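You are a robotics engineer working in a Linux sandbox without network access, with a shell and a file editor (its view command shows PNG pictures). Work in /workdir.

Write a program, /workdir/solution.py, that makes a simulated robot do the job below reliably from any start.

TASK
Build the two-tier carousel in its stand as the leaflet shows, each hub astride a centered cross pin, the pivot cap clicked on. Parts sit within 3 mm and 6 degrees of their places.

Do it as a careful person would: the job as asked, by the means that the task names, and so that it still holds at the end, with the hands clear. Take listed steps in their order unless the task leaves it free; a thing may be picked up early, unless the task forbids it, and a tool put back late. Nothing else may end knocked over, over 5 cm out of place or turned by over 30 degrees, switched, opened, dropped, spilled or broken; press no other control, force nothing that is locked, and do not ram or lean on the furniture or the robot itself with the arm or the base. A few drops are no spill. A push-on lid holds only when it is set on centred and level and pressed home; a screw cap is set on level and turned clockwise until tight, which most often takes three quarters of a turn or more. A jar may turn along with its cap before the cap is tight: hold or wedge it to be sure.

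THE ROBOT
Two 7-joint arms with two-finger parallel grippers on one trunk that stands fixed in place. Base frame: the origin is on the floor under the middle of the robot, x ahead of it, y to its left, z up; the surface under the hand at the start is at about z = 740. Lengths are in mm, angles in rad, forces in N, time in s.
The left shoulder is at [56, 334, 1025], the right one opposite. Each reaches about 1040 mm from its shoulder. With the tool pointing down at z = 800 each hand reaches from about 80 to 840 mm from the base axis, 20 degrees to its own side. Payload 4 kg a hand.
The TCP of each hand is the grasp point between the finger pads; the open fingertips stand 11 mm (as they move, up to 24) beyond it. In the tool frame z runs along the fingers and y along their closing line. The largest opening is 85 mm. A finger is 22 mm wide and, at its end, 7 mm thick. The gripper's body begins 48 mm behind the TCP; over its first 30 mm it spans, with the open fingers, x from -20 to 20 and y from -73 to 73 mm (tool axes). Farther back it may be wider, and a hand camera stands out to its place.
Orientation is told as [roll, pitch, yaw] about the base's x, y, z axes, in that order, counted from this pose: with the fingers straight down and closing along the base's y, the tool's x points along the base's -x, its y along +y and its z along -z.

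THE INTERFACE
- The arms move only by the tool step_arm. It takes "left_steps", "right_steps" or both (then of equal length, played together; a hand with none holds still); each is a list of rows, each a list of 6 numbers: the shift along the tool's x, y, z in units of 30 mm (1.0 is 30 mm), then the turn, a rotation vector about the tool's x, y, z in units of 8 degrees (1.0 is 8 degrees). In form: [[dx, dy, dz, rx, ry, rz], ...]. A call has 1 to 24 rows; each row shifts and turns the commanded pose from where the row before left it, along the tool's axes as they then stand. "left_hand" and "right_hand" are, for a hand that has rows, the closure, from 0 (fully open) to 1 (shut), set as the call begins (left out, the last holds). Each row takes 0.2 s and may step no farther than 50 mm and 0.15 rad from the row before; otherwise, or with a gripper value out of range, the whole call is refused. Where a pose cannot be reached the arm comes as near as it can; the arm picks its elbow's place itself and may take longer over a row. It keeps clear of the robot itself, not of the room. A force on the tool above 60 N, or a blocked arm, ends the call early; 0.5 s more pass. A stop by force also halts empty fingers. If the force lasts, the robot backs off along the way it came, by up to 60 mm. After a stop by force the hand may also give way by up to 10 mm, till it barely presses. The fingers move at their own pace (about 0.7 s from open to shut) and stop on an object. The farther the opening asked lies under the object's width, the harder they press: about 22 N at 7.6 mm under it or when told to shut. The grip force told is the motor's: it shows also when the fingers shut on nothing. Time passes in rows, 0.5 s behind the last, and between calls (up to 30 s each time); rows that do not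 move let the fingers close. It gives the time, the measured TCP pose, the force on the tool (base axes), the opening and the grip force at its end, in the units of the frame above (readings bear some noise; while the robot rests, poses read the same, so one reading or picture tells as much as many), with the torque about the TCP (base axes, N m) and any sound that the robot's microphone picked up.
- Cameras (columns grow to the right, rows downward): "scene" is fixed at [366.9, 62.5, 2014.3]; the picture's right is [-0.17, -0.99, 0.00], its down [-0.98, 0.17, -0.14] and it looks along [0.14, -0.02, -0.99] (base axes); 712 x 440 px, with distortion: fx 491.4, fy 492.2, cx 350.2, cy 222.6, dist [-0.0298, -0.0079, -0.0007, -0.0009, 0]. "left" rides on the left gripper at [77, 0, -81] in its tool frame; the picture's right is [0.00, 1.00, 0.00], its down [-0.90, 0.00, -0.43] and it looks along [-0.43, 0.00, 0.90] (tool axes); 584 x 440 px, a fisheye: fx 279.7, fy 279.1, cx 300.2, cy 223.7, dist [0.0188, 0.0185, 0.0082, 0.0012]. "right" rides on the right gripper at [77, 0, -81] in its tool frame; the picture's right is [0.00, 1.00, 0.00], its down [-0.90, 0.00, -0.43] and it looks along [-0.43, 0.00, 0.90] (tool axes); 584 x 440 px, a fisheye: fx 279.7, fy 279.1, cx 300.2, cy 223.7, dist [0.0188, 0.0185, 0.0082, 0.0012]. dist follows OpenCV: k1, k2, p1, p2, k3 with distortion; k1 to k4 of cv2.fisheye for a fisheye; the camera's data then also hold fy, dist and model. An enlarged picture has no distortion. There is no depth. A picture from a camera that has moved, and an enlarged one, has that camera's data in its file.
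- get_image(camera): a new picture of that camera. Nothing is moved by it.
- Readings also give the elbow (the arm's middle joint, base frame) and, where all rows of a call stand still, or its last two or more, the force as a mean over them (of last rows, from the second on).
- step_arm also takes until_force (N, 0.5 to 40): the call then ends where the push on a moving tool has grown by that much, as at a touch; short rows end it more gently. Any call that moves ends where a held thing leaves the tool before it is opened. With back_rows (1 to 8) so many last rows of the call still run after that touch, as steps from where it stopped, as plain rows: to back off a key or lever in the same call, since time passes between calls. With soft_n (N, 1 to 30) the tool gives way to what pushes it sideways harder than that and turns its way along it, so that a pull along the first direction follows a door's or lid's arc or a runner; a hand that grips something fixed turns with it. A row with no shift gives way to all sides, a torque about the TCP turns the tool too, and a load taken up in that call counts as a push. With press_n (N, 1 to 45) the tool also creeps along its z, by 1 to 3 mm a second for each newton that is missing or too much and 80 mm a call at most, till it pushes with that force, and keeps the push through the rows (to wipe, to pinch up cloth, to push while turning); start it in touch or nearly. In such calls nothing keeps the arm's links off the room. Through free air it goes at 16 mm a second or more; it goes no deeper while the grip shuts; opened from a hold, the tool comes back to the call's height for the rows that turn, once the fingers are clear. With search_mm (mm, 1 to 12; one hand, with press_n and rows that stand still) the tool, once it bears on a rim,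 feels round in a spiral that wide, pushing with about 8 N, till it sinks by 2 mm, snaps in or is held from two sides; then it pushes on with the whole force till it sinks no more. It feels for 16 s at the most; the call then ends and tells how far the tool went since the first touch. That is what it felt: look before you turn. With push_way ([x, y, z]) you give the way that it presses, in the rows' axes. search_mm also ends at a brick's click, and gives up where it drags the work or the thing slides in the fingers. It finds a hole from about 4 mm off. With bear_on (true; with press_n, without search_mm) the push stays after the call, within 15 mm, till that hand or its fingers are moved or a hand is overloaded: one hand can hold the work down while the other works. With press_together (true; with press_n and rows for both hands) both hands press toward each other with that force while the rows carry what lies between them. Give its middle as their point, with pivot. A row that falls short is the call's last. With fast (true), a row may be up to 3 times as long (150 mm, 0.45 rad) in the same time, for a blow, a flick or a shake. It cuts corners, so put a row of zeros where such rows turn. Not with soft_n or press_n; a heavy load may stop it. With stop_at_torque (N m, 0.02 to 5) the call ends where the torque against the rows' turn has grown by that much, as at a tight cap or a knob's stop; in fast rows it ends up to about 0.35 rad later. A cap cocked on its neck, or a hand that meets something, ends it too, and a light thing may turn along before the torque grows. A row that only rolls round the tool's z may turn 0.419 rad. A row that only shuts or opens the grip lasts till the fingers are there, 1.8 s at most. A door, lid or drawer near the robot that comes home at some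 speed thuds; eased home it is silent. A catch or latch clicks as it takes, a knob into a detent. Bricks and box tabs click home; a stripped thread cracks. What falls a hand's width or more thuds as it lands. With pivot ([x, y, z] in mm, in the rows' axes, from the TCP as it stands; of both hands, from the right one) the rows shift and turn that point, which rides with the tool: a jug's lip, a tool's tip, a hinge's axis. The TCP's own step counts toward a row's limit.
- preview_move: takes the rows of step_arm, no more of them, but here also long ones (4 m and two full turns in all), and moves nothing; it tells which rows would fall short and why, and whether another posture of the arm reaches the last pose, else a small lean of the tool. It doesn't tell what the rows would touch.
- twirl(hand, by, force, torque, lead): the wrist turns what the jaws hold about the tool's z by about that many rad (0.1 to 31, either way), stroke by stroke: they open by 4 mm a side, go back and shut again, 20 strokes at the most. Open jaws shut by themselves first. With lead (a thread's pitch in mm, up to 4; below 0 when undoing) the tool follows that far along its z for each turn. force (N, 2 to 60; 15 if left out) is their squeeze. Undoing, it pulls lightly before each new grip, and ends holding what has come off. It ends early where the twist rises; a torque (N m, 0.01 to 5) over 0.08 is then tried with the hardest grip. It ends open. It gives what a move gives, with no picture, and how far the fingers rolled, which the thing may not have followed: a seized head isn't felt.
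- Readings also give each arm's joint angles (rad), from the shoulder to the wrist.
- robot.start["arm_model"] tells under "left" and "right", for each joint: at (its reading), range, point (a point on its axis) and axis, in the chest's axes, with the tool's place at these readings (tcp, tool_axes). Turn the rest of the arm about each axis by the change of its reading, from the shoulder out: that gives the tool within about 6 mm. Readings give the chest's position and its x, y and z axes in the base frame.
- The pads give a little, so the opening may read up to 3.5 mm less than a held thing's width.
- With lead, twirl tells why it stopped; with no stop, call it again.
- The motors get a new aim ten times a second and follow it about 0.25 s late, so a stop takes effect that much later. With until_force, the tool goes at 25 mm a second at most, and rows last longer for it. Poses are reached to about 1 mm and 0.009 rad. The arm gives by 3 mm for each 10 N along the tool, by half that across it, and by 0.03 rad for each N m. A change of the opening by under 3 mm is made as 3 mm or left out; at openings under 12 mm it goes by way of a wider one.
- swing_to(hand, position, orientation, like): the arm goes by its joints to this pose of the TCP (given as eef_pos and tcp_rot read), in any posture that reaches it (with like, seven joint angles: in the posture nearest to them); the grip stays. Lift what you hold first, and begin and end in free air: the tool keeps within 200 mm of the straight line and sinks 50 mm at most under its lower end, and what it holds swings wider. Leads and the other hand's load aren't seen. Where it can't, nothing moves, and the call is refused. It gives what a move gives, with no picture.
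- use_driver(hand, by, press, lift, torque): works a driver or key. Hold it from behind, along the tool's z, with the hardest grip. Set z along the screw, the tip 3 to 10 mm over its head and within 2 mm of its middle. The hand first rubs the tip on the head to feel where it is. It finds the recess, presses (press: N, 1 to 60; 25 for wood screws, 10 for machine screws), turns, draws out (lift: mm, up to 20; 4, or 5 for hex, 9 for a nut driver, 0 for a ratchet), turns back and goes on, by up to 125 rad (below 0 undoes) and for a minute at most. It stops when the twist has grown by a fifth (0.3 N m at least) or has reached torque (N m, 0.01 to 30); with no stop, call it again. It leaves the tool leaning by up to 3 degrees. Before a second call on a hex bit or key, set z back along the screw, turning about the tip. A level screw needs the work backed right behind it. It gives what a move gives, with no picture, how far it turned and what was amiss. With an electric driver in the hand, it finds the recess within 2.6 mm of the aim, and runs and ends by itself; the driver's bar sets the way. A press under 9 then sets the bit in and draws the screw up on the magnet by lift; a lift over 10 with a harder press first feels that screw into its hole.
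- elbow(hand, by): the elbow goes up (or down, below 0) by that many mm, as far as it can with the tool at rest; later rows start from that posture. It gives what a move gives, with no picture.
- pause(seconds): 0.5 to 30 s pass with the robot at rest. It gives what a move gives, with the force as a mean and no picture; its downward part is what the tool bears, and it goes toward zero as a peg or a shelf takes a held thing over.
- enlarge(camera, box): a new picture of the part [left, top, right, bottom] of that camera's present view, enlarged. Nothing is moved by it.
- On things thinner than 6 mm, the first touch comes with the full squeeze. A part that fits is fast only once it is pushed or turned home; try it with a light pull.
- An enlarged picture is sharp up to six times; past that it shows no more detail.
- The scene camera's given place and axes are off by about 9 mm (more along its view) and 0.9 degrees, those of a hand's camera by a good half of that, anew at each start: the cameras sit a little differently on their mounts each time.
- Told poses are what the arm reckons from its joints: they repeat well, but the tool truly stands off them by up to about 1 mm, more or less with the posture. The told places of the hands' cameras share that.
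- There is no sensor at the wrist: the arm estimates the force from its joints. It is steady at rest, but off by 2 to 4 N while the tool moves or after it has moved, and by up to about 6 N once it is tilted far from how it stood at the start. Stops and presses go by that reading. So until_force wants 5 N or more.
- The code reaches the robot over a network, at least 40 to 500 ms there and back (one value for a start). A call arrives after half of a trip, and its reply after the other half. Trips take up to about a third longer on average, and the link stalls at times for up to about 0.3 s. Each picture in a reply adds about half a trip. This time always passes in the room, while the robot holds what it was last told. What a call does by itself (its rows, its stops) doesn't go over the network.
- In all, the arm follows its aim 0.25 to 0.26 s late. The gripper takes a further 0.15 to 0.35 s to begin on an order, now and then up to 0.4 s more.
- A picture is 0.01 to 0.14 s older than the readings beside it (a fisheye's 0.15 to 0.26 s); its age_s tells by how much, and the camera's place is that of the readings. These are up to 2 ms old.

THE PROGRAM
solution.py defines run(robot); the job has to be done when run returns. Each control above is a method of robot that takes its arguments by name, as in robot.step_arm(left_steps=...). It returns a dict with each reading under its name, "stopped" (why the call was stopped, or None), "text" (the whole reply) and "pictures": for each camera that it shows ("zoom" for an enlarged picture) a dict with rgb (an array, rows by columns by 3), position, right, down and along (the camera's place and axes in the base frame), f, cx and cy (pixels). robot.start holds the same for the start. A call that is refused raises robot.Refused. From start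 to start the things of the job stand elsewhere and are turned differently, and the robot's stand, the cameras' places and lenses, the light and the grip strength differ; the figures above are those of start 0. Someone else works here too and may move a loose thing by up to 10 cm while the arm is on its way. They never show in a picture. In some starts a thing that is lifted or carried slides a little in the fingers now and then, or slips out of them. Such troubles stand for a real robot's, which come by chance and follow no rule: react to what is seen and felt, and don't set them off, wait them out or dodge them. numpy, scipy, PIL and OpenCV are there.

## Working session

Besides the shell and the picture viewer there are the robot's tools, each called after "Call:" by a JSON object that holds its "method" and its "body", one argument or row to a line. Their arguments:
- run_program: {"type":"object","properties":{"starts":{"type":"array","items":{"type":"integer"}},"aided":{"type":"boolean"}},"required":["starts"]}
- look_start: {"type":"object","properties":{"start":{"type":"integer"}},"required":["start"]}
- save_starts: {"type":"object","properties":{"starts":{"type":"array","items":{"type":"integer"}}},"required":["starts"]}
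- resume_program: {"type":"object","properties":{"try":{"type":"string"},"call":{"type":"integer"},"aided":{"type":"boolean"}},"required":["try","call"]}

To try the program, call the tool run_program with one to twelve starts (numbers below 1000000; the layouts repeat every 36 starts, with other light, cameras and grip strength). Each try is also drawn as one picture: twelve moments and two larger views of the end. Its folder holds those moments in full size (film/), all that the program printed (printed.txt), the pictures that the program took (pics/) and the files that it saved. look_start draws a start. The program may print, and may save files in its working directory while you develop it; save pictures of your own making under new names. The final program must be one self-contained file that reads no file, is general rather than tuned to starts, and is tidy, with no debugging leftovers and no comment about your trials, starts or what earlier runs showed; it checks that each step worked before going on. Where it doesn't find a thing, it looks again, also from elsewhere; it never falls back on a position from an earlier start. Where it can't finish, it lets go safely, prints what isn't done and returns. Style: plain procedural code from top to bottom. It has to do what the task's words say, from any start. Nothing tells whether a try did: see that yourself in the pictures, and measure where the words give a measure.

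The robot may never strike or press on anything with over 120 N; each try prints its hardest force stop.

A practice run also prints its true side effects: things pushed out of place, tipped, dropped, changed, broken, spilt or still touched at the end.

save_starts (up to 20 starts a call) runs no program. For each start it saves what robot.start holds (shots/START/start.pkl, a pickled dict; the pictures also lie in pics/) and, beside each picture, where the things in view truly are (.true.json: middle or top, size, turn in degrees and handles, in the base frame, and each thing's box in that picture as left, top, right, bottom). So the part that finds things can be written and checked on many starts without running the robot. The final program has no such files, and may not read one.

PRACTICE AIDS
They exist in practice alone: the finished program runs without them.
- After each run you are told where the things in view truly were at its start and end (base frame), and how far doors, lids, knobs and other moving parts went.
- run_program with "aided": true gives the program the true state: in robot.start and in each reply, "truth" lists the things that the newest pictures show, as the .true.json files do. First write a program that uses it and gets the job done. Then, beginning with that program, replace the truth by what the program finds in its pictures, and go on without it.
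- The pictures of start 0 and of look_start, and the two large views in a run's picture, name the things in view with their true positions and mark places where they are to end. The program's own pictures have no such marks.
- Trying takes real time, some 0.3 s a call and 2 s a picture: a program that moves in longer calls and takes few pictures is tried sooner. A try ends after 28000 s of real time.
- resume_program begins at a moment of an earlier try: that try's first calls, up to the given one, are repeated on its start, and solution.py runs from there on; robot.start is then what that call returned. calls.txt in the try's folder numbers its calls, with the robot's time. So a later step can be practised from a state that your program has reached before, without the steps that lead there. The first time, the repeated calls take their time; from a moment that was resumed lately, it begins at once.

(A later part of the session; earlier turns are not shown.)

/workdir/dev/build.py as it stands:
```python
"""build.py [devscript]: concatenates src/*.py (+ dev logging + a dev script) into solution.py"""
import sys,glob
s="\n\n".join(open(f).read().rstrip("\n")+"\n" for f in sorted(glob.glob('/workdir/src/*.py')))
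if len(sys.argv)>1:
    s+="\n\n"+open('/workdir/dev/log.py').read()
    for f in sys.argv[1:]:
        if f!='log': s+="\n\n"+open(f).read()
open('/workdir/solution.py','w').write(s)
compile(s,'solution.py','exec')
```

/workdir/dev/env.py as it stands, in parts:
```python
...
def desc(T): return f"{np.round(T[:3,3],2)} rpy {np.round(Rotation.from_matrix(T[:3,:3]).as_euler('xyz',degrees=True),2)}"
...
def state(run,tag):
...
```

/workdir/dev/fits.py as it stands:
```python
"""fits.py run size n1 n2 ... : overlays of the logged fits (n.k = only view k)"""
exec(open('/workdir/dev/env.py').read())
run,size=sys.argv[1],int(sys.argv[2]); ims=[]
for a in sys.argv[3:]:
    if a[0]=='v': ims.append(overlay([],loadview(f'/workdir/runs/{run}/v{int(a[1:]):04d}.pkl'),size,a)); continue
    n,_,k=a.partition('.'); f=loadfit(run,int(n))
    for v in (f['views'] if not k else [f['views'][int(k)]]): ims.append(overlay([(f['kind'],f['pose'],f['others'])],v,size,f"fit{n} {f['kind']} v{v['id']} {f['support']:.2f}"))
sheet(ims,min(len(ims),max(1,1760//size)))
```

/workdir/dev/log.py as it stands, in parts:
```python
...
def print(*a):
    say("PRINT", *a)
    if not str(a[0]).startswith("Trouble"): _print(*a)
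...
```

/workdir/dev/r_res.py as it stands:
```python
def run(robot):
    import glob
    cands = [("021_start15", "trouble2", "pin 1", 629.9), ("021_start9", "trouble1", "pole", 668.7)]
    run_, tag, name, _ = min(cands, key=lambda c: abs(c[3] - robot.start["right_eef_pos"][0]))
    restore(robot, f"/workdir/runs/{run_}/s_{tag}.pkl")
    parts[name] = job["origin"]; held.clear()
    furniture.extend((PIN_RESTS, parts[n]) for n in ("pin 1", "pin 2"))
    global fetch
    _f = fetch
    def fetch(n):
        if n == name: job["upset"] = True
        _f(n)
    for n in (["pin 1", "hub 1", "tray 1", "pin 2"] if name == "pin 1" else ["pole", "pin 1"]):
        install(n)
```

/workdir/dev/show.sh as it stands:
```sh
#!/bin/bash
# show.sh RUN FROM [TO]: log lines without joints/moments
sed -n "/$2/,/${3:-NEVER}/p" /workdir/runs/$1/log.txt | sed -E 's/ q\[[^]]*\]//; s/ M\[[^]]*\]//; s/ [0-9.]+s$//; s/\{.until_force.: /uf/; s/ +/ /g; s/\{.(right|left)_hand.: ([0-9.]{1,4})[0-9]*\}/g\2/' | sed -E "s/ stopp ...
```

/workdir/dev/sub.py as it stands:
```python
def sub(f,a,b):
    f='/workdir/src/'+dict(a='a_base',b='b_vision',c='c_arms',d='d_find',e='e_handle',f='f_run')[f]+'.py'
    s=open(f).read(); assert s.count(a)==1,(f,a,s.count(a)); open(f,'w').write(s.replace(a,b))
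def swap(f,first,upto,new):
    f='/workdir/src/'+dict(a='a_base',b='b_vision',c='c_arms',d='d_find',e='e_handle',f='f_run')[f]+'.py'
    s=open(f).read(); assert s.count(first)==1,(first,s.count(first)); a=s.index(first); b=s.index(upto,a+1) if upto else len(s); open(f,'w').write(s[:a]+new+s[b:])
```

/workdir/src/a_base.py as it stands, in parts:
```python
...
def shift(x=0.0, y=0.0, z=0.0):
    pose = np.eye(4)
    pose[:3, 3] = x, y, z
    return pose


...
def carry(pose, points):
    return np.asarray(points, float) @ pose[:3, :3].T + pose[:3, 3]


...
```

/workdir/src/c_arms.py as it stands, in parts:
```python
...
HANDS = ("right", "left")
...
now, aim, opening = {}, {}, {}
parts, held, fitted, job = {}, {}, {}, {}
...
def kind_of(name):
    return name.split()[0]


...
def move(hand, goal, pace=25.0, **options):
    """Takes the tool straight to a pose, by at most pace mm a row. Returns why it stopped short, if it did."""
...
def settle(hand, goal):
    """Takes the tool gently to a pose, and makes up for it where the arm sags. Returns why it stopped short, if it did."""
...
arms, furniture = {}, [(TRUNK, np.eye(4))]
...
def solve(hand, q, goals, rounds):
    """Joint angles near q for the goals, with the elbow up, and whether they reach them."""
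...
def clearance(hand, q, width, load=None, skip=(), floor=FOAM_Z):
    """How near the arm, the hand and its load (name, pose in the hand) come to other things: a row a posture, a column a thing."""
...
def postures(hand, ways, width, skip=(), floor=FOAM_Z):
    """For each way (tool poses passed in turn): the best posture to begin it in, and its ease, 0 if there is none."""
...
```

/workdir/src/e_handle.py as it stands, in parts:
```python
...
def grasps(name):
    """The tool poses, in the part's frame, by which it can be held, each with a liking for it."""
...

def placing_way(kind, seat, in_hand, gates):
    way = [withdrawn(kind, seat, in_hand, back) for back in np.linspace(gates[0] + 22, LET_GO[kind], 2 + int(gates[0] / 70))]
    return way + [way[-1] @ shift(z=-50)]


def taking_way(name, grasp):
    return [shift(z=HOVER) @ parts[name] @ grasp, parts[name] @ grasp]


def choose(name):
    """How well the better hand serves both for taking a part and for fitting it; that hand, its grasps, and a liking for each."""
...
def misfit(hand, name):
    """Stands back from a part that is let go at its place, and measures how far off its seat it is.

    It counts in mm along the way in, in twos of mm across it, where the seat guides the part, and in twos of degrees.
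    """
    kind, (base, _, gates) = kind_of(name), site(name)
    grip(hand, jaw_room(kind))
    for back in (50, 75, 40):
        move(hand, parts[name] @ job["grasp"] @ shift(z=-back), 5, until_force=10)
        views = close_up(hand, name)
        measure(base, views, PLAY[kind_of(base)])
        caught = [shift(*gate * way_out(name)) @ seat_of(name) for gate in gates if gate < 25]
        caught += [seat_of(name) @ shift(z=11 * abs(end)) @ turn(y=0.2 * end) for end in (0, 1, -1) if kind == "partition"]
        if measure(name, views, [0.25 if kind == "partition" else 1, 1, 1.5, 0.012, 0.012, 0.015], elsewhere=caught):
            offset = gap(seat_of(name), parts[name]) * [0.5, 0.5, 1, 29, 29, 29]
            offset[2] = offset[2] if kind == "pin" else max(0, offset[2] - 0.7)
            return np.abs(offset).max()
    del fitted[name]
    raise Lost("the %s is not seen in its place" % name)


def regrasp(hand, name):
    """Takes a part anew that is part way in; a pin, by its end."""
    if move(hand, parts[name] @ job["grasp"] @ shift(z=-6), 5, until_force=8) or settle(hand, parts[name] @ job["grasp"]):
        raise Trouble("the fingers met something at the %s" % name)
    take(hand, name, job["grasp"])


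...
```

```bash
cd /workdir && python3 - <<'E'
exec(open('/workdir/dev/sub.py').read())
sub('e','''def placing_way(kind, seat, in_hand, gates):''','''def backed_off(kind, pose, back):
    """The tool's pose when it has left a fitted part: straight up from a partition, otherwise along the fingers."""
    return shift(z=back) @ pose if kind == "partition" else pose @ shift(z=-back)


def placing_way(kind, seat, in_hand, gates):''')
sub('e','return way + [way[-1] @ shift(z=-50)]','return way + [backed_off(kind, way[-1], 50)]')
sub('e','move(hand, parts[name] @ job["grasp"] @ shift(z=-back), 5, until_force=10)','move(hand, backed_off(kind, parts[name] @ job["grasp"], back), 5, until_force=10)')
sub('e','''    if move(hand, parts[name] @ job["grasp"] @ shift(z=-6), 5, until_force=8) or settle(hand, parts[name] @ job["grasp"]):''','''    goal = parts[name] @ job["grasp"]
    if move(hand, backed_off(kind_of(name), goal, 6), 5, until_force=8) or settle(hand, goal):''')
E
python3 dev/build.py dev/r_res.py
```

```text
(no output)
```

Call:
{"method": "resume_program", "body": {
  "try": "021_start15",
  "call": 206
}}

```text
start 15: the program crashed; ended at 579 s after 479 calls; force stops 0; side effects: none; picture: runs/022_start15/film.png
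truly, at the start (base frame, mm): carousel stand middle [399.0, 4.0, 768.0], turned 38.0 degrees; carousel pole middle [728.0, -212.0, 781.0], turned 4.0 degrees; cross pin middle [631.0, -396.0, 775.0], turned -86.0 degrees; tray hub middle [635.0, -100.0, 778.0], turned -86.0 degrees; carousel tray middle [398.0, 340.0, 753.0], turned -84.0 degrees; tray partition middle [642.0, 433.0, 771.0], turned 4.0 degrees; tray partition middle [645.0, 397.0, 771.0], turned 4.0 degrees; tray partition middle [647.0, 361.0, 771.0], turned 4.0 degrees; tray partition middle [649.0, 325.0, 771.0], turned 4.0 degrees; retaining collar middle [645.0, -247.0, 769.0], turned -86.0 degrees; cross pin middle [670.0, -394.0, 775.0], turned -86.0 degrees; tray hub middle [640.0, -173.0, 778.0], turned -86.0 degrees; carousel tray middle [402.0, -356.0, 753.0], turned -173.0 degrees; tray partition middle [652.0, 289.0, 771.0], turned 4.0 degrees; tray partition middle [654.0, 253.0, 771.0], turned 4.0 degrees; tray partition middle [656.0, 217.0, 771.0], turned 4.0 degrees
truly, at the end (base frame, mm): carousel stand middle [399.0, 4.0, 768.0], turned 38.0 degrees; carousel pole middle [399.0, 4.0, 913.0], turned 128.0 degrees; cross pin middle [659.0, -395.0, 763.0], turned -87.0 degrees; tray hub middle [635.0, -100.0, 778.0], turned -86.0 degrees; carousel tray middle [398.0, 340.0, 753.0], turned -84.0 degrees; tray partition middle [642.0, 433.0, 771.0], turned 4.0 degrees; tray partition middle [645.0, 397.0, 771.0], turned 4.0 degrees; tray partition middle [647.0, 361.0, 771.0], turned 4.0 degrees; tray partition middle [649.0, 325.0, 771.0], turned 4.0 degrees; retaining collar middle [645.0, -247.0, 769.0], turned -86.0 degrees; cross pin middle [671.0, -394.0, 775.0],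 turned -86.0 degrees; tray hub middle [640.0, -173.0, 778.0], turned -86.0 degrees; carousel tray middle [402.0, -356.0, 753.0], turned -173.0 degrees; tray partition middle [652.0, 289.0, 771.0], turned 4.0 degrees; tray partition middle [654.0, 253.0, 771.0], turned 4.0 degrees; tray partition middle [656.0, 217.0, 771.0], turned 4.0 degrees
Traceback (most recent call last):
  File "solution.py", line 1656, in run
    install(n)
    ~~~~~~~^^^
  File "solution.py", line 1633, in install
    say("=====", name); _install(name); snapshot(name.replace(" ", ""))
                        ~~~~~~~~^^^^^^
  File "solution.py", line 1487, in install
    raise Trouble("the %s could not be fitted" % name)
<run_path>.Trouble: the pin 1 could not be fitted
```

Call:
{"method": "resume_program", "body": {
  "try": "021_start9",
  "call": 116
}}

```text
start 9: the program ran to its end; ended at 596 s after 261 calls; force stops 0; side effects: none; picture: runs/023_start9/film.png
truly, at the start (base frame, mm): carousel stand middle [344.0, -154.0, 768.0], turned -124.0 degrees; carousel pole middle [671.0, -442.0, 781.0], turned 0.0 degrees; cross pin middle [560.0, -620.0, 775.0], turned -90.0 degrees; tray hub middle [586.0, -325.0, 778.0], turned -90.0 degrees; carousel tray middle [366.0, 251.0, 753.0], turned 176.0 degrees; tray partition middle [625.0, 283.0, 771.0], turned -3.0 degrees; tray partition middle [624.0, 247.0, 771.0], turned -3.0 degrees; tray partition middle [622.0, 211.0, 771.0], turned -3.0 degrees; tray partition middle [621.0, 175.0, 771.0], turned -3.0 degrees; retaining collar middle [586.0, -472.0, 769.0], turned -90.0 degrees; cross pin middle [600.0, -620.0, 775.0], turned -90.0 degrees; tray hub middle [586.0, -398.0, 778.0], turned -90.0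 degrees; carousel tray middle [325.0, -563.0, 753.0], turned 156.0 degrees; tray partition middle [619.0, 139.0, 771.0], turned -3.0 degrees; tray partition middle [617.0, 103.0, 771.0], turned -3.0 degrees; tray partition middle [616.0, 67.0, 771.0], turned -3.0 degrees
truly, at the end (base frame, mm): carousel stand middle [342.0, -153.0, 768.0], turned -124.0 degrees; carousel pole middle [341.0, -153.0, 913.0], turned -34.0 degrees; cross pin middle [341.0, -154.0, 835.0], turned 146.0 degrees; tray hub middle [586.0, -325.0, 778.0], turned -90.0 degrees; carousel tray middle [366.0, 251.0, 753.0], turned 176.0 degrees; tray partition middle [625.0, 283.0, 771.0], turned -3.0 degrees; tray partition middle [624.0, 247.0, 771.0], turned -3.0 degrees; tray partition middle [622.0, 211.0, 771.0], turned -3.0 degrees; tray partition middle [621.0, 175.0, 771.0], turned -3.0 degrees; retaining collar middle [586.0, -472.0, 769.0], turned -90.0 degrees; cross pin middle [600.0, -620.0, 775.0], turned -90.0 degrees; tray hub middle [586.0, -398.0, 778.0], turned -90.0 degrees; carousel tray middle [325.0, -563.0, 753.0], turned 156.0 degrees; tray partition middle [619.0, 139.0, 771.0], turned -3.0 degrees; tray partition middle [617.0, 103.0, 771.0], turned -3.0 degrees; tray partition middle [616.0, 67.0, 771.0], turned -3.0 degrees
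```

```bash
cd /workdir && dev/show.sh 022_start15 "===== pin 1" | cut -c1-170 | head -70; grep -c TROUBLE runs/022_start15/log.txt; grep -e TROUBLE -e REFOUND runs/022_start15/log.txt | cut -c1-150
```

```text
===== pin 1
>> recover
>> fetch pin 1
>> hover pin 1
 #207 t297 step_ r n1 g0.74 p[629.8, -382.7, 879.7] F[-0.3, 0.0, -0.6] w22.0 
 #208 t298 swing r n0 p[629.9, -382.9, 846.4] F[-1.2, -1.0, 0.0] w22.0 
 #209 t299 step_ r n2 p[659.8, -379.9, 847.3] F[-0.3, 0.1, -0.5] w22.0 
 #212 t302 step_ r n3 p[598.9, -384.2, 847.1] F[0.0, -1.1, 0.4] w22.0 
 #215 t304 step_ r n2 p[629.9, -382.3, 846.6] F[-0.7, -1.5, -1.5] w22.0 
 trace True [ 659.64 -393.55 765.99] rpy [91.22 0.01 3.41]
 fit1 pin v[211, 214] s=0.58 d=[-0.42 -1.44 -2.74 -1.41 -0.07 -0.46] [ 659.22 -394.99 763.25] rpy [89.81 0.01 2.95]
>> hover pin 1
TROUBLE in hover neither hand can take the pin 1 to its place
SNAPSHOT trouble1 call 215
PRINT Trouble: neither hand can take the pin 1 to its place.
>> refind pin 1
>> search
 #216 t309 swing r n0 p[659.3, -394.8, 1039.9] F[0.3, -1.6, 1.3] w22.0 
 sightings ['pin'] 775 [([665.0, -395.0], 0.42), ([639.0, -352.0], 0.39)]
 sightings ['pin'] 763 [([664.0, -400.0], 0.39), ([619.0, -265.0], 0.32)]
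 sightings ['pin'] 743 [([656.0, -388.0], 0.37), ([634.0, -419.0], 0.32)]
REFOUND pin 1 [ 665.12 -394.54 774.91] rpy [90. 0. 2.66]
>> recover
>> fetch pin 1
>> hover pin 1
 #227 t318 swing r n0 p[664.0, -379.3, 846.2] F[-0.7, -1.2, -1.3] w22.0 
 #228 t319 step_ r n2 p[694.3, -378.1, 846.2] F[-1.8, -0.6, -0.3] w22.0 
 #231 t322 step_ r n3 p[634.1, -381.3, 846.4] F[0.7, 0.2, 0.1] w22.0 
 #234 t324 step_ r n2 p[664.4, -380.1, 846.2] F[-1.8, -1.1, -0.8] w22.0 
 trace True [ 659.74 -396.06 764.74] rpy [92.34 0. 2.57]
 fit2 pin v[230, 233] s=0.54 d=[-0.44 1.03 -1.45 -2.36 -0.14 0.55] [ 659.3 -395.03 763.29] rpy [89.97 -0.02 3.13]
>> hover pin 1
TROUBLE in hover neither hand can take the pin 1 to its place
SNAPSHOT trouble2 call 234
PRINT Trouble: neither hand can take the pin 1 to its place.
>> refind pin 1
>> search
 #235 t329 swing r n0 p[659.3, -395.0, 1040.1] F[0.6, -1.2, -0.1] w22.0 
 sightings ['pin'] 775 [([666.0, -396.0], 0.36), ([644.0, -414.0], 0.33)]
 sightings ['pin'] 763 [([664.0, -400.0], 0.39), ([641.0, -418.0], 0.31)]
 sightings ['pin'] 743 [([656.0, -400.0], 0.39), ([635.0, -421.0], 0.34)]
 #245 t334 swing r n0 p[619.5, -484.3, 1039.1] F[0.3, 0.2, -0.5] w22.0 
 sightings ['pin'] 775 [([660.0, -399.0], 0.4), ([644.0, -423.0], 0.31)]
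 sightings ['pin'] 763 [([665.0, -396.0], 0.4), ([639.0, -415.0], 0.33)]
 sightings ['pin'] 743 [([656.0, -387.0], 0.35), ([637.0, -413.0], 0.33)]
 #263 t341 swing r n0 p[619.5, -305.3, 1039.0] F[-0.5, 0.0, 1.7] w22.0 
 sightings ['pin'] 775 [([660.0, -392.0], 0.42), ([603.0, -98.0], 0.31)]
 sightings ['pin'] 763 [([659.0, -395.0], 0.47), ([600.0, -94.0], 0.39)]
 sightings ['pin'] 743 [([657.0, -396.0], 0.4), ([619.0, -303.0], 0.38)]
REFOUND pin 1 [ 658.97 -394.9 762.96] rpy [90. -0. 3.]
>> recover
>> fetch pin 1
>> hover pin 1
TROUBLE in hover neither hand can take the pin 1 to its place
SNAPSHOT trouble3 call 271
PRINT Trouble: neither hand can take the pin 1 to its place.
>> refind pin 1
>> search
 #272 t347 swing r n0 p[659.9, -395.4, 1039.8] F[0.4, 0.0, 2.6] w22.0 
 sightings ['pin'] 775 [([666.0, -396.0], 0.35), ([636.0, -349.0], 0.31)]
 sightings ['pin'] 763 [([664.0, -395.0], 0.37), ([641.0, -418.0], 0.32)]
 sightings ['pin'] 743 [([655.0, -388.0], 0.4), ([634.0, -418.0], 0.33)]
 #282 t351 swing r n0 p[619.2, -486.3, 1040.8] F[0.6, -0.8, 1.1] w22.0 
 sightings ['pin'] 775 [([658.0, -398.0], 0.47), ([644.0, -419.0], 0.31)]
 sightings ['pin'] 763 [([658.0, -395.0], 0.36), ([645.0, -421.0], 0.3)]
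 sightings ['pin'] 743 [([658.0, -393.0], 0.4), ([639.0, -421.0], 0.36)]
 #302 t358 swing r n0 p[619.5, -304.9, 1040.2] F[0.9, -1.6, 0.0] w22.0 
 sightings ['pin'] 775 [([660.0, -392.0], 0.43), ([603.0, -100.0], 0.37)]
 sightings ['pin'] 763 [([659.0, -395.0], 0.47), ([600.0, -94.0], 0.4)]
 sightings ['pin'] 743 [([657.0, -398.0], 0.39), ([619.0, -303.0], 0.37)]
12
TROUBLE in hover neither hand can take the pin 1 to its place
REFOUND pin 1 [ 665.12 -394.54  774.91] rpy [90.    0.    2.66]
TROUBLE in hover neither hand can take the pin 1 to its place
REFOUND pin 1 [ 658.97 -394.9   762.96] rpy [90. -0.  3.]
TROUBLE in hover neither hand can take the pin 1 to its place
REFOUND pin 1 [ 657.97 -398.27  775.14] rpy [90.03 -0.    2.87]
TROUBLE in hover neither hand can take the pin 1 to its place
REFOUND pin 1 [ 619.07 -303.61  742.91] rpy [ 90.    -0.   151.85]
TROUBLE in hover neither hand can take the pin 1 to its place
REFOUND pin 1 [600.52 -93.91 762.86] rpy [ 90.05  -0.   170.36]
TROUBLE in hover neither hand can take the pin 1 to its place
REFOUND pin 1 [ 639.28 -352.06  774.98] rpy [90.    0.   49.76]
TROUBLE in hover neither hand can take the pin 1 to its place
REFOUND pin 1 [ 639.35 -352.21  775.05] rpy [90.02 -0.   49.67]
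TROUBLE in hover neither hand can take the pin 1 to its place
REFOUND pin 1 [ 637.06 -420.85  743.01] rpy [ 90.    -0.   126.77]
TROUBLE in hover the pin 1 is not where it was
REFOUND pin 1 [ 636.75 -421.14  742.97] rpy [ 90.    -0.   126.53]
TROUBLE in hover the pin 1 is not where it was
REFOUND pin 1 [ 636.88 -421.08  743.  ] rpy [ 90.    -0.   126.56]
TROUBLE in hover the pin 1 is not where it was
REFOUND pin 1 [ 635.16 -420.92  742.87] rpy [ 89.96   0.   126.63]
TROUBLE in hover neither hand can take the pin 1 to its place
```

```bash
cd /workdir && dev/show.sh 023_start9 "===== pole" "===== pin" | grep -v "fit[0-9]* pole v.*s=0.[0-3]" | cut -c1-170 | head -90
```

```text
===== pole
>> recover
>> fetch pole
>> hover pole
 #117 t209 step_ r n1 g0.54 p[669.0, -445.6, 866.5] F[0.2, 1.5, 0.2] w39.2 
 #118 t210 swing r n0 p[669.2, -445.9, 846.4] F[1.4, 1.5, 1.0] w39.2 
 #119 t212 step_ r n2 p[697.4, -446.5, 852.7] F[-0.4, 1.6, -0.4] w39.2 
 #122 t215 step_ r n3 p[640.1, -445.5, 836.9] F[0.6, 1.6, 1.6] w39.2 
 #125 t219 step_ r n2 p[668.4, -446.2, 846.0] F[0.3, 1.0, 0.1] w39.2 
 trace True [ 639.5 -327.21 773.21] rpy [89.71 0.11 8.03]
 fit2 pole v[121, 124] s=0.41 d=[-0.23 0.92 -4.63 2.07 -6.89 -0.32] [ 639.35 -326.29 768.88] rpy [94.25 78.91 11.91]
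 fit3 pole v[121, 124] s=0.46 d=[ 0.12 2.7 -6.87 -1.05 -1.09 -0.9 ] [ 639.86 -324.49 766.03] rpy [85.54 70.73 2.9 ]
 fit5 pole v[121, 124] s=0.44 d=[ 0.03 1.93 -5.86 -1.03 6.15 -0.76] [ 639.72 -325.25 767.3 ] rpy [89.25 49.3 6.74]
 fit6 pole v[121, 124] s=0.42 d=[ 0.07 2.89 -7.06 -1.44 -0.16 -0.88] [ 639.8 -324.3 765.77] rpy [88.02 28.77 6.2 ]
 fit9 pole v[121, 124] s=0.45 d=[ 0.44 -1.34 -1.43 -1.66 -0.91 -0.51] [ 640.08 -328.54 771.32] rpy [ 87.87 -14.88 8.05]
 fit10 pole v[121, 124] s=0.47 d=[ 0.61 -0.95 -1.84 -1.84 0.39 -0.73] [ 640.3 -328.15 770.9 ] rpy [ 87.67 -27.89 8.4 ]
 fit11 pole v[121, 124] s=0.48 d=[ 0.25 2. -6.4 -3.66 21.82 -1.25] [ 640.02 -325.18 766.6 ] rpy [ 88.85 -20.75 7.43]
>> hover pole
 #126 t231 swing r n0 p[650.2, -427.7, 843.7] F[-0.5, 0.7, -1.0] w39.2 
 #127 t232 step_ r n2 p[679.0, -424.2, 847.1] F[0.6, 1.2, 0.1] w39.2 
 #130 t236 step_ r n3 p[620.9, -431.0, 839.3] F[-0.5, 0.8, 0.5] w39.2 
 #133 t239 step_ r n2 p[649.6, -428.0, 843.2] F[-0.1, 0.8, 0.7] w39.2 
 trace True [ 639.36 -324.06 770.71] rpy [ 86.46 -20.69 9.13]
 fit15 pole v[129, 132] s=0.48 d=[ 0.93 -3.34 -0.85 0.97 0.36 -0.89] [ 640.51 -327.35 770.12] rpy [ 87.54 -20.47 7.85]
 fit16 pole v[129, 132] s=0.45 d=[ 0.76 -3.58 -0.42 0.97 -0.61 -0.58] [ 640.28 -327.6 770.53] rpy [84.38 64.38 2.18]
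 fit17 pole v[129, 132] s=0.41 d=[ 0.57 -3.09 -1.53 0.12 -0.02 -0.4 ] [ 640.03 -327.13 769.22] rpy [84.95 50.75 3.56]
 fit18 pole v[129, 132] s=0.46 d=[ 0.28 -1.88 -4.2 1.74 11.69 -0.9 ] [ 639.79 -325.89 767.37] rpy [89.95 47.94 7.26]
 fit21 pole v[129, 132] s=0.41 d=[-0.43 -3.19 -0.86 1.06 -1.22 -0.52] [ 639.08 -327.21 770.09] rpy [87.56 -7.74 7.62]
 fit22 pole v[129, 132] s=0.48 d=[ 0.93 -3.34 -0.85 0.97 0.36 -0.89] [ 640.51 -327.35 770.12] rpy [ 87.54 -20.47 7.85]
 fit23 pole v[129, 132] s=0.43 d=[ 0.63 -3.27 -1.11 0.05 0.14 -0.45] [ 640.1 -327.31 769.62] rpy [ 86.04 -34.85 9.7 ]
 fit24 pole v[129, 132] s=0.47 d=[ 0.28 -1.74 -4.35 2.02 8.9 -0.83] [ 639.78 -325.75 767.2 ] rpy [ 89.83 -40.81 7.41]
 fit27 pole v[129, 132] s=0.43 d=[-0.16 -2.31 -3.06 5.09 -5.75 0.09] [ 639.21 -326.34 768.77] rpy [ -96.22 -81.21 -166.02]
 fit28 pole v[129, 132] s=0.50 d=[ 0.38 -1.27 -5.39 2.41 -2.05 -0.67] [ 639.93 -325.28 765.88] rpy [ -86.36 -70.95 -176.33]
 #134 t246 step_ r n4 uf7} p[650.5, -430.0, 824.6] F[-2.1, 0.5, -0.5] w39.2 
 fit29 pole v[136] s=0.44 d=[-0.11 -0.07 0.01 0.01 0. -0.08] [ 640.43 -327.42 770.14] rpy [ 87.55 -20.47 7.77]
 #137 t250 step_ r n8 uf8} p[649.8, -429.8, 794.1] F[1.1, 0.1, 1.9] w39.2 
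 #140 t253 step_ r n3 p[650.3, -430.3, 849.5] F[-0.5, 0.5, 0.0] w39.2 
TROUBLE in fetch the pole is no longer under the fingers
SNAPSHOT trouble1 call 140
PRINT Trouble: the pole is no longer under the fingers.
>> refind pole
>> search
 #141 t257 swing r n0 p[655.3, -440.9, 926.2] F[1.2, -0.7, -0.2] w39.2 
 #142 t261 swing r n0 p[654.6, -443.4, 1040.4] F[-0.9, -1.6, -1.6] w39.2 
 sightings ['pole'] 782 [([671.0, -568.0], 0.34)]
 sightings ['pole'] 770 [([667.0, -562.0], 0.41)]
 sightings ['pole'] 750 [([663.0, -552.0], 0.3)]
REFOUND pole [ 640.08 -328.13 769.27] rpy [89.97 0.01 6.64]
>> recover
>> fetch pole
>> hover pole
 #176 t289 swing r n0 p[654.9, -441.0, 922.4] F[0.1, -0.7, 1.1] w39.2 
 #177 t293 swing r n0 p[650.0, -431.5, 844.5] F[-0.7, 1.1, 1.3] w39.2 
 #178 t294 step_ r n2 p[679.1, -427.5, 847.2] F[-0.1, -0.2, -0.1] w39.2 
 #181 t298 step_ r n3 p[619.6, -434.7, 841.0] F[-0.7, 1.9, 0.0] w39.2 
 #184 t300 step_ r n2 p[650.1, -431.2, 844.7] F[-0.4, 1.5, -0.2] w39.2 
 trace True [ 639.15 -324.57 771.44] rpy [87.03 0.04 7.91]
 fit31 pole v[180, 183] s=0.44 d=[-0.09 -2.1 -3.19 5.05 -8.25 0.02] [ 639.09 -326.65 769.27] rpy [90.93 -8.81 7.64]
 fit32 pole v[180, 183] s=0.43 d=[ 0.02 -1.86 -3.57 4.63 -6.13 -0.08] [ 639.23 -326.41 768.86] rpy [94.21 79.26 11.84]
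 fit33 pole v[180, 183] s=0.42 d=[ 1. -2.93 -1.23 0.72 -0.8 -0.77] [ 640.36 -327.47 770.38] rpy [82.86 70.64 0.36]
 fit34 pole v[180, 183] s=0.41 d=[ 0.89 -3.18 -0.74 1.02 0.73 -0.69] [ 640.21 -327.72 770.99] rpy [86.5 57.88 4.29]
 fit35 pole v[180, 183] s=0.47 d=[ 0.38 -1.38 -4.74 2.17 5.96 -0.76] [ 639.69 -325.92 767.47] rpy [89.96 48.64 7.27]
 fit38 pole v[180, 183] s=0.44 d=[-0.09 -2.1 -3.19 5.05 -8.25 0.02] [ 639.09 -326.65 769.27] rpy [90.93 -8.81 7.64]
 fit39 pole v[180, 183] s=0.45 d=[ 0.68 -3.39 -0.49 0.66 -0.67 -0.39] [ 639.94 -327.95 771.1 ] rpy [ 87.51 -15.02 8.14]
 fit40 pole v[180, 183] s=0.48 d=[ 0.84 -3.2 -0.8 0.57 0.65 -0.65] [ 640.15 -327.75 770.81] rpy [ 87.37 -28.01 8.52]
 fit41 pole v[180, 183] s=0.51 d=[ 0.5 -1.01 -5.59 -1.08 23.19 -1.62] [ 639.86 -325.54 766.37] rpy [ 88.95 -19.78 7.43]
>> hover pole
 #185 t312 swing r n0 p[653.4, -414.6, 845.4] F[-0.3, 1.1, 0.5] w39.2 
 #186 t314 step_ r n2 p[682.9, -411.1, 841.2] F[0.3, 0.3, 0.8] w39.2 
 #189 t317 step_ r n3 p[624.5, -417.7, 848.4] F[0.1, 0.5, 0.8] w39.2 
 #192 t321 step_ r n2 p[653.9, -415.0, 845.8] F[1.1, 0.0, 1.0] w39.2 
 trace True [ 639.16 -326.91 774.88] rpy [ 84.34 -19.67 9.39]
 fit45 pole v[188, 191] s=0.45 d=[ 2.06 -1.44 -2.4 -0.19 -0.52 0.27] [ 641.16 -328.37 772.41] rpy [ 84.06 -20.15 9.77]
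 fit47 pole v[188, 191] s=0.44 d=[ 1.03 -0.36 -6.08 1.74 9.59 -0.91] [ 640.26 -327.21 769.57] rpy [85.11 61.08 2.91]
 fit52 pole v[188, 191] s=0.45 d=[ 2.06 -1.44 -2.4 -0.19 -0.52 0.27] [ 641.16 -328.37 772.41] rpy [ 84.06 -20.15 9.77]
 #193 t326 step_ r n3 uf7} p[654.4, -414.1, 833.2] F[0.2, 0.4, -0.7] w39.2 
 fit59 pole v[195] s=0.44 d=[-0.63 0.27 0.03 -0.01 -0.01 -0.27] [ 640.61 -328.08 772.45] rpy [ 84.05 -20.16 9.5 ]
 #196 t331 step_ r n8 uf8} p[654.2, -414.7, 803.3] F[0.9, -0.2, -1.0] w39.2 
 fit60 pole v[198] s=0.45 d=[ 0.1 -0.17 -0.09 -0. 0. -0.05] [ 640.72 -328.25 772.36] rpy [ 84.04 -20.15 9.44]
 #199 t334 step_ r n1 g0.89 p[654.4, -414.7, 803.4] F[0.8, -0.3, -1.0] w16.8 
 #200 t336 SLIP in step_arm the pole slipped out of the fingers [ 640.86 -328.54 797.64] rpy [ 84.02 -20.09 9.68] stopped in row 7 (right hand): the held thing left the t
TROUBLE in fetch the pole slipped out of the fingers
SNAPSHOT trouble2 call 200
PRINT Trouble: the pole slipped out of the fingers.
>> recover
>> fetch pole
>> hover pole
 #201 t344 step_ r n1 g0.54 p[655.0, -414.9, 828.9] F[0.1, -0.6, -0.9] w39.2 
 #202 t345 swing r n0 p[633.1, -440.5, 863.6] F[0.0, 1.1, -1.4] w39.2 
 #203 t347 swing r n0 p[650.2, -446.3, 912.2] F[0.2, 0.8, 0.9] w39.2 
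```

```bash
cd /workdir && dev/show.sh 023_start9 "#201 " "===== pin" | grep -v "fit[0-9]* pole v.*s=0.[0-3]" | cut -c1-170 | head -70; cat > dev/t_pin2.py <<'E'
exec(open('/workdir/dev/env.py').read())
state('022_start15','trouble1')
now['left_joint angles']=np.array([0.9,0.5,0,1.5,0,1.2,0])
print(len(furniture),[desc(p) for s,p in furniture[2:]]); print(desc(parts['pin 1']),desc(parts['pin 2']))
for swapit in (0,1):
    if swapit: parts['pin 1'],parts['pin 2']=parts['pin 2'],parts['pin 1']
    name='pin 1'; op,lk=map(np.array,zip(*grasps(name)))
    q,e=postures('right',[taking_way(name,g) for g in op],22,(name,*HANDS),760)
    print(swapit,(e>0).sum(),len(e),choose(name)[0])
    qq,ok=solve('right',q,parts[name]@op,8); room=clearance('right',qq,22,None,(name,*HANDS),760)
    names=['floor','trunk','leaf','rest1','rest2']+[p for p in parts if p!=name]
    for k in range(0,len(op),1):
        if ok[k] and k%20<12 and k<70: print(k,np.round(carry(op[k],(11,0,24.3)),1),names[room[k].argmin()],room[k].min().round(1),e[k].round(2))
E
python3 dev/t_pin2.py
```

```text
 #201 t344 step_ r n1 g0.54 p[655.0, -414.9, 828.9] F[0.1, -0.6, -0.9] w39.2 
 #202 t345 swing r n0 p[633.1, -440.5, 863.6] F[0.0, 1.1, -1.4] w39.2 
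 #203 t347 swing r n0 p[650.2, -446.3, 912.2] F[0.2, 0.8, 0.9] w39.2 
 #204 t349 swing r n0 p[649.7, -446.7, 852.1] F[0.6, 2.4, 0.2] w39.2 
 #205 t350 step_ r n2 p[677.4, -441.8, 864.1] F[0.4, 1.9, 1.5] w39.2 
 #208 t353 step_ r n3 p[623.2, -450.8, 841.1] F[0.4, 2.1, 2.0] w39.2 
 #211 t356 step_ r n2 p[650.8, -446.8, 852.8] F[-0.3, 2.4, 0.9] w39.2 
 trace True [ 642.86 -323.44 770.76] rpy [ 90.39 -20.25 7.29]
 fit61 pole v[207, 210] s=0.51 d=[ -0.46 -3.54 1.74 -1.42 -14.58 -0.6 ] [ 642.64 -326.97 771.66] rpy [ 86.57 -34.5 8.46]
 fit62 pole v[207, 210] s=0.46 d=[ -0.35 -3.66 1.87 -0.87 -17.48 -0.61] [ 642.76 -327.08 771.84] rpy [86.04 48.38 3.5 ]
 fit64 pole v[207, 210] s=0.50 d=[-0.34 -3.55 1.69 -3.95 7.04 -1.09] [ 642.77 -326.98 771.64] rpy [86.21 44.45 3.83]
 fit68 pole v[207, 210] s=0.51 d=[ -0.46 -3.54 1.74 -1.42 -14.58 -0.6 ] [ 642.64 -326.97 771.66] rpy [ 86.57 -34.5 8.46]
 fit69 pole v[207, 210] s=0.51 d=[-0.39 -3.34 1.46 -2.91 -0.56 -0.84] [ 642.68 -326.77 771.44] rpy [ 86.84 -34.73 8.38]
 fit70 pole v[207, 210] s=0.51 d=[-0.27 -3.23 1.32 -3.1 1.8 -0.93] [ 642.82 -326.66 771.33] rpy [ 86.36 -46.68 9.18]
 fit71 pole v[207, 210] s=0.54 d=[-0.35 -3.49 1.67 -5.23 17.2 -1.33] [ 642.76 -326.92 771.6 ] rpy [ 86.05 -45.45 9.28]
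>> hover pole
 #212 t368 swing r n0 p[652.3, -446.8, 847.0] F[-1.6, 2.6, -0.6] w39.2 
 #213 t369 step_ r n2 p[681.3, -443.2, 854.4] F[-0.7, 2.0, -0.2] w39.2 
 #216 t372 step_ r n3 p[623.4, -449.8, 840.3] F[-1.1, 2.1, -0.3] w39.2 
 #219 t375 step_ r n2 p[652.8, -446.7, 847.2] F[0.3, 0.3, 0.6] w39.2 
 trace True [ 642.56 -324.42 771.28] rpy [ 92.38 -34.52 5.92]
 fit75 pole v[215, 218] s=0.48 d=[ 0.02 -1.7 0.48 -4.09 -0.54 -0.63] [ 642.74 -326.1 770.67] rpy [ 87.37 -34.55 8.13]
 fit77 pole v[215, 218] s=0.46 d=[ 0.15 -1.44 0.02 -4.86 6.47 -0.67] [ 642.88 -325.84 770.24] rpy [87.09 44.04 4.58]
 fit81 pole v[215, 218] s=0.48 d=[ -0.05 -1.83 0.72 -2.85 -14.24 -0.61] [ 642.68 -326.23 770.8 ] rpy [ 86.85 -33.97 8.34]
 fit82 pole v[215, 218] s=0.48 d=[ 0.02 -1.7 0.48 -4.09 -0.54 -0.63] [ 642.74 -326.1 770.67] rpy [ 87.37 -34.55 8.13]
 fit83 pole v[215, 218] s=0.50 d=[ 0.08 -1.82 0.55 -4.73 3.54 -0.68] [ 642.81 -326.22 770.71] rpy [ 86.75 -44.74 8.89]
 fit84 pole v[215, 218] s=0.41 d=[ 0.49 -0.05 -1.92 -4.96 14.46 -0.34] [ 643.16 -324.45 768.53] rpy [ 88.18 -48.23 8.19]
 #220 t381 step_ r n6 uf7} p[652.1, -446.4, 819.8] F[0.5, 1.7, 1.0] w39.2 
 fit89 pole v[222] s=0.56 d=[-0.15 0.19 0.05 -0.01 -0. 0.09] [ 642.57 -325.91 770.72] rpy [ 87.35 -34.55 8.23]
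 #223 t385 step_ r n8 uf8} p[652.7, -446.1, 789.3] F[-0.8, 1.4, 1.4] w39.2 
 fit90 pole v[225] s=0.55 d=[ 0.03 -0.08 -0.09 -0.01 -0. -0. ] [ 642.59 -325.99 770.63] rpy [ 87.34 -34.55 8.24]
 #226 t388 step_ r n1 g0.89 p[652.8, -446.2, 789.8] F[-1.4, 2.0, 1.9] w18.8 
 #227 t391 step_ r n7 uf15} p[652.9, -446.2, 814.7] F[0.4, 2.1, -0.1] w18.8 
 #228 t392 step_ r n4 p[653.2, -446.0, 869.4] F[-0.2, 0.5, -1.4] w18.8 
SNAPSHOT pole_held call 228
>> present right
 #229 t397 swing r n0 p[482.5, -246.5, 998.3] F[-0.9, -1.5, -2.0] w18.8 
 #230 t401 swing r n0 p[357.4, -146.8, 983.8] F[-1.7, -1.6, -2.8] w18.8 
>> feed right
 #231 t402 step_ r n1 uf10} p[357.2, -147.0, 981.6] F[-1.5, -1.4, -1.3] w18.8 
 #232 t404 step_ r n2 p[374.6, -170.0, 981.6] F[-1.8, -1.8, -2.0] w18.8 
 #235 t407 step_ r n3 p[339.6, -122.0, 980.9] F[-1.2, -0.1, -2.9] w18.8 
 fit91 pole INHAND v[237] s=0.48 d=[-0.06 0.09 -0.42 0.21 -0.02 0.35] [ 64.83 0.53 103.99] rpy [-142.94 12.92 73.84]
 fit92 socket v[234, 237] s=0.58 d=[ 1.1 -0.37 -0.04 0.03 -0.01 0.03] [ 344.45 -154.32 796.13] rpy [ 0.03 -0.02 145.98]
 #238 t410 step_ r n2 p[356.6, -145.6, 973.4] F[-0.1, -1.8, -1.5] w18.8 
>> enter right 44.0
 #239 t412 step_ r n3 uf8} p[356.4, -145.4, 963.5] F[0.8, -0.3, -2.3] w18.8 
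 #241 t415 step_ r n7 uf7} p[356.5, -145.6, 960.1] F[-0.6, -1.5, -0.2] w18.8 TOUCH7
 fit93 pole INHAND v[243] s=0.48 d=[ 0.01 -0.02 -0.12 0.03 -0.14 0.04] [ 64.68 0.56 104.25] rpy [-143.09 12.92 73.79]
 fit94 socket v[243] s=0.56 d=[-0.19 -0.23 -0.04 0. -0. 0.09] [ 344.75 -154.23 796.09] rpy [ 0.04 -0.02 146.07]
 #244 t418 step_ r n3 p[356.5, -145.2, 968.1] F[-1.7, -1.0, -3.0] w18.8 
 #245 t420 step_ r n3 uf10} p[356.6, -145.4, 981.6] F[-2.6, -1.1, -2.0] w18.8 
 #246 t421 step_ r n2 p[374.0, -169.6, 981.5] F[-0.7, -1.6, -1.2] w18.8 
 #249 t424 step_ r n3 p[339.3, -120.8, 981.8] F[-0.8, -2.0, -1.6] w18.8 
 fit95 pole INHAND v[251] s=0.52 d=[-0.07 -0.1 -0.09 0.02 -0.03 -0.08] [ 64.74 0.5 104.32] rpy [-143.12 12.88 73.86]
 fit96 socket v[248, 251] s=0.59 d=[ 0.08 0.05 -0.02 0.04 -0.01 -0.07] [ 344.65 -154.23 796.07] rpy [ 0.07 -0.03 146. ]
 #252 t427 step_ r n2 p[356.4, -145.8, 973.5] F[-1.3, -1.2, -1.7] w18.8 
 #253 t428 step_ r n3 uf8} p[356.1, -145.3, 964.1] F[-0.9, 0.4, -1.5] w18.8 
 #255 t432 step_ r n7 uf7} p[356.7, -145.4, 960.0] F[-1.0, -0.5, 0.5] w18.8 TOUCH7
 fit97 pole INHAND v[257] s=0.50 d=[ 0.03 -0. -0.08 -0.05 -0.13 0.52] [ 64.56 0.46 104.55] rpy [-143.33 13.12 73.38]
 fit98 socket v[257] s=0.57 d=[-0.09 -0.2 -0.03 0. -0. 0.1 ] [ 344.84 -154.11 796.04] rpy [ 0.07 -0.03 146.1 ]
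 #258 t435 step_ r n3 p[357.0, -145.1, 968.4] F[-0.9, -1.4, -3.4] w18.8 
 #259 t437 step_ r n3 uf10} p[356.7, -145.6, 982.0] F[0.1, -2.0, -3.0] w18.8 
 #260 t438 step_ r n2 p[374.2, -170.1, 981.9] F[-1.9, -0.6, -1.5] w18.8 
 #263 t441 step_ r n3 p[340.1, -120.6, 982.8] F[-1.7, -3.2, -2.0] w18.8 
 fit99 pole INHAND v[265] s=0.49 d=[-0.03 -0.09 -0.07 0.02 0. -0.14] [ 64.63 0.38 104.58] rpy [-143.31 13.05 73.5 ]
 fit100 socket v[262, 265] s=0.60 d=[ 0.14 0.36 -0.04 0.05 -0.02 -0.01] [ 344.52 -154.33 796. ] rpy [ 0.12 -0.05 146.09]
 #266 t444 step_ r n2 p[356.5, -145.4, 974.1] F[-1.3, -0.6, -1.5] w18.8 
 #267 t445 step_ r n3 uf8} p[356.6, -144.8, 964.1] F[-1.1, -0.5, -1.1] w18.8 
 #269 t449 step_ r n7 uf7} p[356.3, -145.3, 960.4] F[-0.8, -1.6, 0.2] w18.8 TOUCH7
4 ['[ 630.66 -397.24  775.06] rpy [89.94 -0.    3.95]', '[ 670.29 -394.54  775.02] rpy [89.99 -0.    3.94]']
[ 659.22 -394.99  763.25] rpy [89.81  0.01  2.95] [ 670.29 -394.54  775.02] rpy [89.99 -0.    3.94]
0 0 120 0
0 [ 0.  -5.5 -2. ] floor -1.9 0.0
1 [ 0.  -2.4 -2. ] pin 2 -2.0 0.0
2 [ 0.  -1.4 -2. ] pin 2 -2.8 0.0
3 [ 0.  -5.5 -7. ] floor -1.9 0.0
4 [ 0.  -2.4 -7. ] pin 2 -2.0 0.0
5 [ 0.  -1.4 -7. ] pin 2 -2.7 0.0
6 [  0.   -5.5 -13. ] floor -1.9 0.0
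7 [  0.   -2.4 -13. ] pin 2 -2.0 0.0
8 [  0.   -1.4 -13. ] pin 2 -2.6 0.0
9 [  0.   -5.5 -19. ] floor -1.9 0.0
10 [  0.   -2.4 -19. ] pin 2 -2.1 0.0
11 [  0.   -1.4 -19. ] pin 2 -2.0 0.0
20 [  0.3  -1.4 -13. ] floor -1.3 0.0
21 [  1.1  -5.4 -19. ] floor -5.4 0.0
22 [  0.5  -2.4 -19. ] floor -2.3 0.0
23 [  0.3  -1.4 -19. ] rest2 -1.6 0.0
24 [-1.1 -5.4 -2. ] floor -5.3 0.0
25 [-0.5 -2.4 -2. ] floor -2.3 0.0
26 [-0.3 -1.4 -2. ] floor -1.3 0.0
27 [-1.1 -5.4 -7. ] floor -5.3 0.0
28 [-0.5 -2.4 -7. ] floor -2.3 0.0
29 [-0.3 -1.4 -7. ] floor -1.3 0.0
30 [ -1.1  -5.4 -13. ] floor -5.4 0.0
31 [ -0.5  -2.4 -13. ] floor -2.3 0.0
40 [ 0.8 -2.3 -7. ] floor -4.8 0.0
41 [ 0.5 -1.3 -7. ] floor -3.9 0.0
42 [  1.9  -5.2 -13. ] floor -7.7 0.0
43 [  0.8  -2.3 -13. ] floor -4.8 0.0
44 [  0.5  -1.3 -13. ] floor -3.9 0.0
45 [  1.9  -5.2 -19. ] floor -7.8 0.0
46 [  0.8  -2.3 -19. ] floor -4.9 0.0
47 [  0.5  -1.3 -19. ] floor -3.9 0.0
48 [-1.9 -5.2 -2. ] floor -7.7 0.0
49 [-0.8 -2.3 -2. ] floor -4.8 0.0
50 [-0.5 -1.3 -2. ] floor -3.9 0.0
51 [-1.9 -5.2 -7. ] floor -7.7 0.0
60 [-0.  -5.5  2. ] floor -1.8 0.0
61 [-0.  -2.4  2. ] pin 2 -2.1 0.0
62 [-0.  -1.4  2. ] pin 2 -2.7 0.0
63 [-0.  -5.5  7. ] floor -1.8 0.0
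64 [-0.  -2.4  7. ] pin 2 -2.1 0.0
65 [-0.  -1.4  7. ] pin 2 -2.6 0.0
66 [-0.  -5.5 13. ] floor -1.8 0.0
67 [-0.  -2.4 13. ] pin 2 -2.1 0.0
68 [-0.  -1.4 13. ] pin 2 -2.5 0.0
69 [-0.  -5.5 19. ] rest1 -2.4 0.0
1 50 80 0.11793610153793489
0 [ 0.  -8.5 -2. ] pin 2 0.7 0.16
1 [ 0.  -5.5 -2. ] pin 2 3.7 0.38
2 [ 0.  -8.5 -7. ] pin 2 0.7 0.16
3 [ 0.  -5.5 -7. ] pin 2 3.7 0.38
4 [  0.   -8.5 -13. ] pin 2 0.7 0.17
5 [  0.   -5.5 -13. ] rest2 2.0 0.28
6 [  0.   -8.5 -19. ] pin 2 0.7 0.17
7 [  0.   -5.5 -19. ] rest2 2.0 0.28
8 [ 1.7 -8.3 -2. ] pin 2 -0.5 0.0
9 [ 1.1 -5.4 -2. ] pin 2 1.8 0.26
10 [ 1.7 -8.3 -7. ] pin 2 -0.6 0.0
11 [ 1.1 -5.4 -7. ] pin 2 1.8 0.26
20 [ -1.7  -8.3 -13. ] rest2 1.6 0.25
21 [ -1.1  -5.4 -13. ] rest2 1.7 0.25
22 [ -1.7  -8.3 -19. ] rest2 0.2 0.08
23 [ -1.1  -5.4 -19. ] rest2 0.8 0.17
24 [ 2.9 -8.  -2. ] pin 2 0.5 0.14
25 [ 1.9 -5.2 -2. ] pin 2 1.0 0.2
26 [ 2.9 -8.  -7. ] pin 2 0.4 0.12
27 [ 1.9 -5.2 -7. ] pin 2 1.0 0.19
28 [  2.9  -8.  -13. ] pin 2 0.3 0.11
29 [  1.9  -5.2 -13. ] pin 2 1.0 0.19
30 [  2.9  -8.  -19. ] rest2 -0.4 0.0
31 [  1.9  -5.2 -19. ] rest2 -0.4 0.0
40 [-0.  -8.5  2. ] pin 2 0.7 0.13
41 [-0.  -5.5  2. ] pin 2 3.7 0.31
42 [-0.  -8.5  7. ] pin 2 0.7 0.13
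43 [-0.  -5.5  7. ] pin 2 3.7 0.31
44 [-0.  -8.5 13. ] pin 2 0.6 0.12
45 [-0.  -5.5 13. ] rest2 2.0 0.21
46 [-0.  -8.5 19. ] pin 2 0.6 0.11
47 [-0.  -5.5 19. ] rest2 2.0 0.2
48 [-1.7 -8.3  2. ] pin 2 3.1 0.0
49 [-1.1 -5.4  2. ] rest2 5.3 0.0
50 [-1.7 -8.3  7. ] rest2 2.7 0.0
51 [-1.1 -5.4  7. ] rest2 5.2 0.0
60 [ 1.7 -8.3 13. ] pin 2 -0.3 0.0
61 [ 1.1 -5.4 13. ] rest2 1.7 0.22
62 [ 1.7 -8.3 19. ] pin 2 -0.3 0.0
63 [ 1.1 -5.4 19. ] rest2 0.8 0.15
```

```bash
cd /workdir && dev/show.sh 023_start9 "#269 " "===== pin" | grep -e TOUCH -e INHAND -e RESULT -e TROUBLE -e "#3.*uf7" -e "pole v" | cut -c1-170 | head -50; python3 dev/fits.py 023_start9 584 90 91 99
```

```text
 #269 t449 step_ r n7 uf7} p[356.3, -145.3, 960.4] F[-0.8, -1.6, 0.2] w18.8 TOUCH7
 fit101 pole INHAND v[271] s=0.49 d=[ 0.02 0. 0.17 0.02 -0.07 0.33] [ 64.41 0.47 104.54] rpy [-143.44 13.25 73.23]
 fit103 pole INHAND v[279] s=0.52 d=[-0.05 -0.06 0.02 0.01 0.03 -0.07] [ 64.49 0.42 104.46] rpy [-143.4 13.22 73.3 ]
 fit105 pole INHAND v[285] s=0.52 d=[-0. -0.02 -0.1 -0.08 0.06 0.32] [ 64.65 0.28 104.46] rpy [-143.37 13.37 73.01]
 fit107 pole INHAND v[289] s=0.53 d=[ 0.05 0.04 -0.08 -0.01 -0.18 -0.11] [ 64.39 0.29 104.75] rpy [-144.11 14.94 70.67]
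 fit110 pole v[294, 297] s=0.48 d=[ 0.15 -0.2 0.42 -0.02 0.04 -0.02] [ 343.53 -155.02 795.73] rpy [ -0.42 0.2 -34.04]
RESULT pole 0.58 [-0.38 -1.16 -0.09 -0.25 0.12 -0.24]
```

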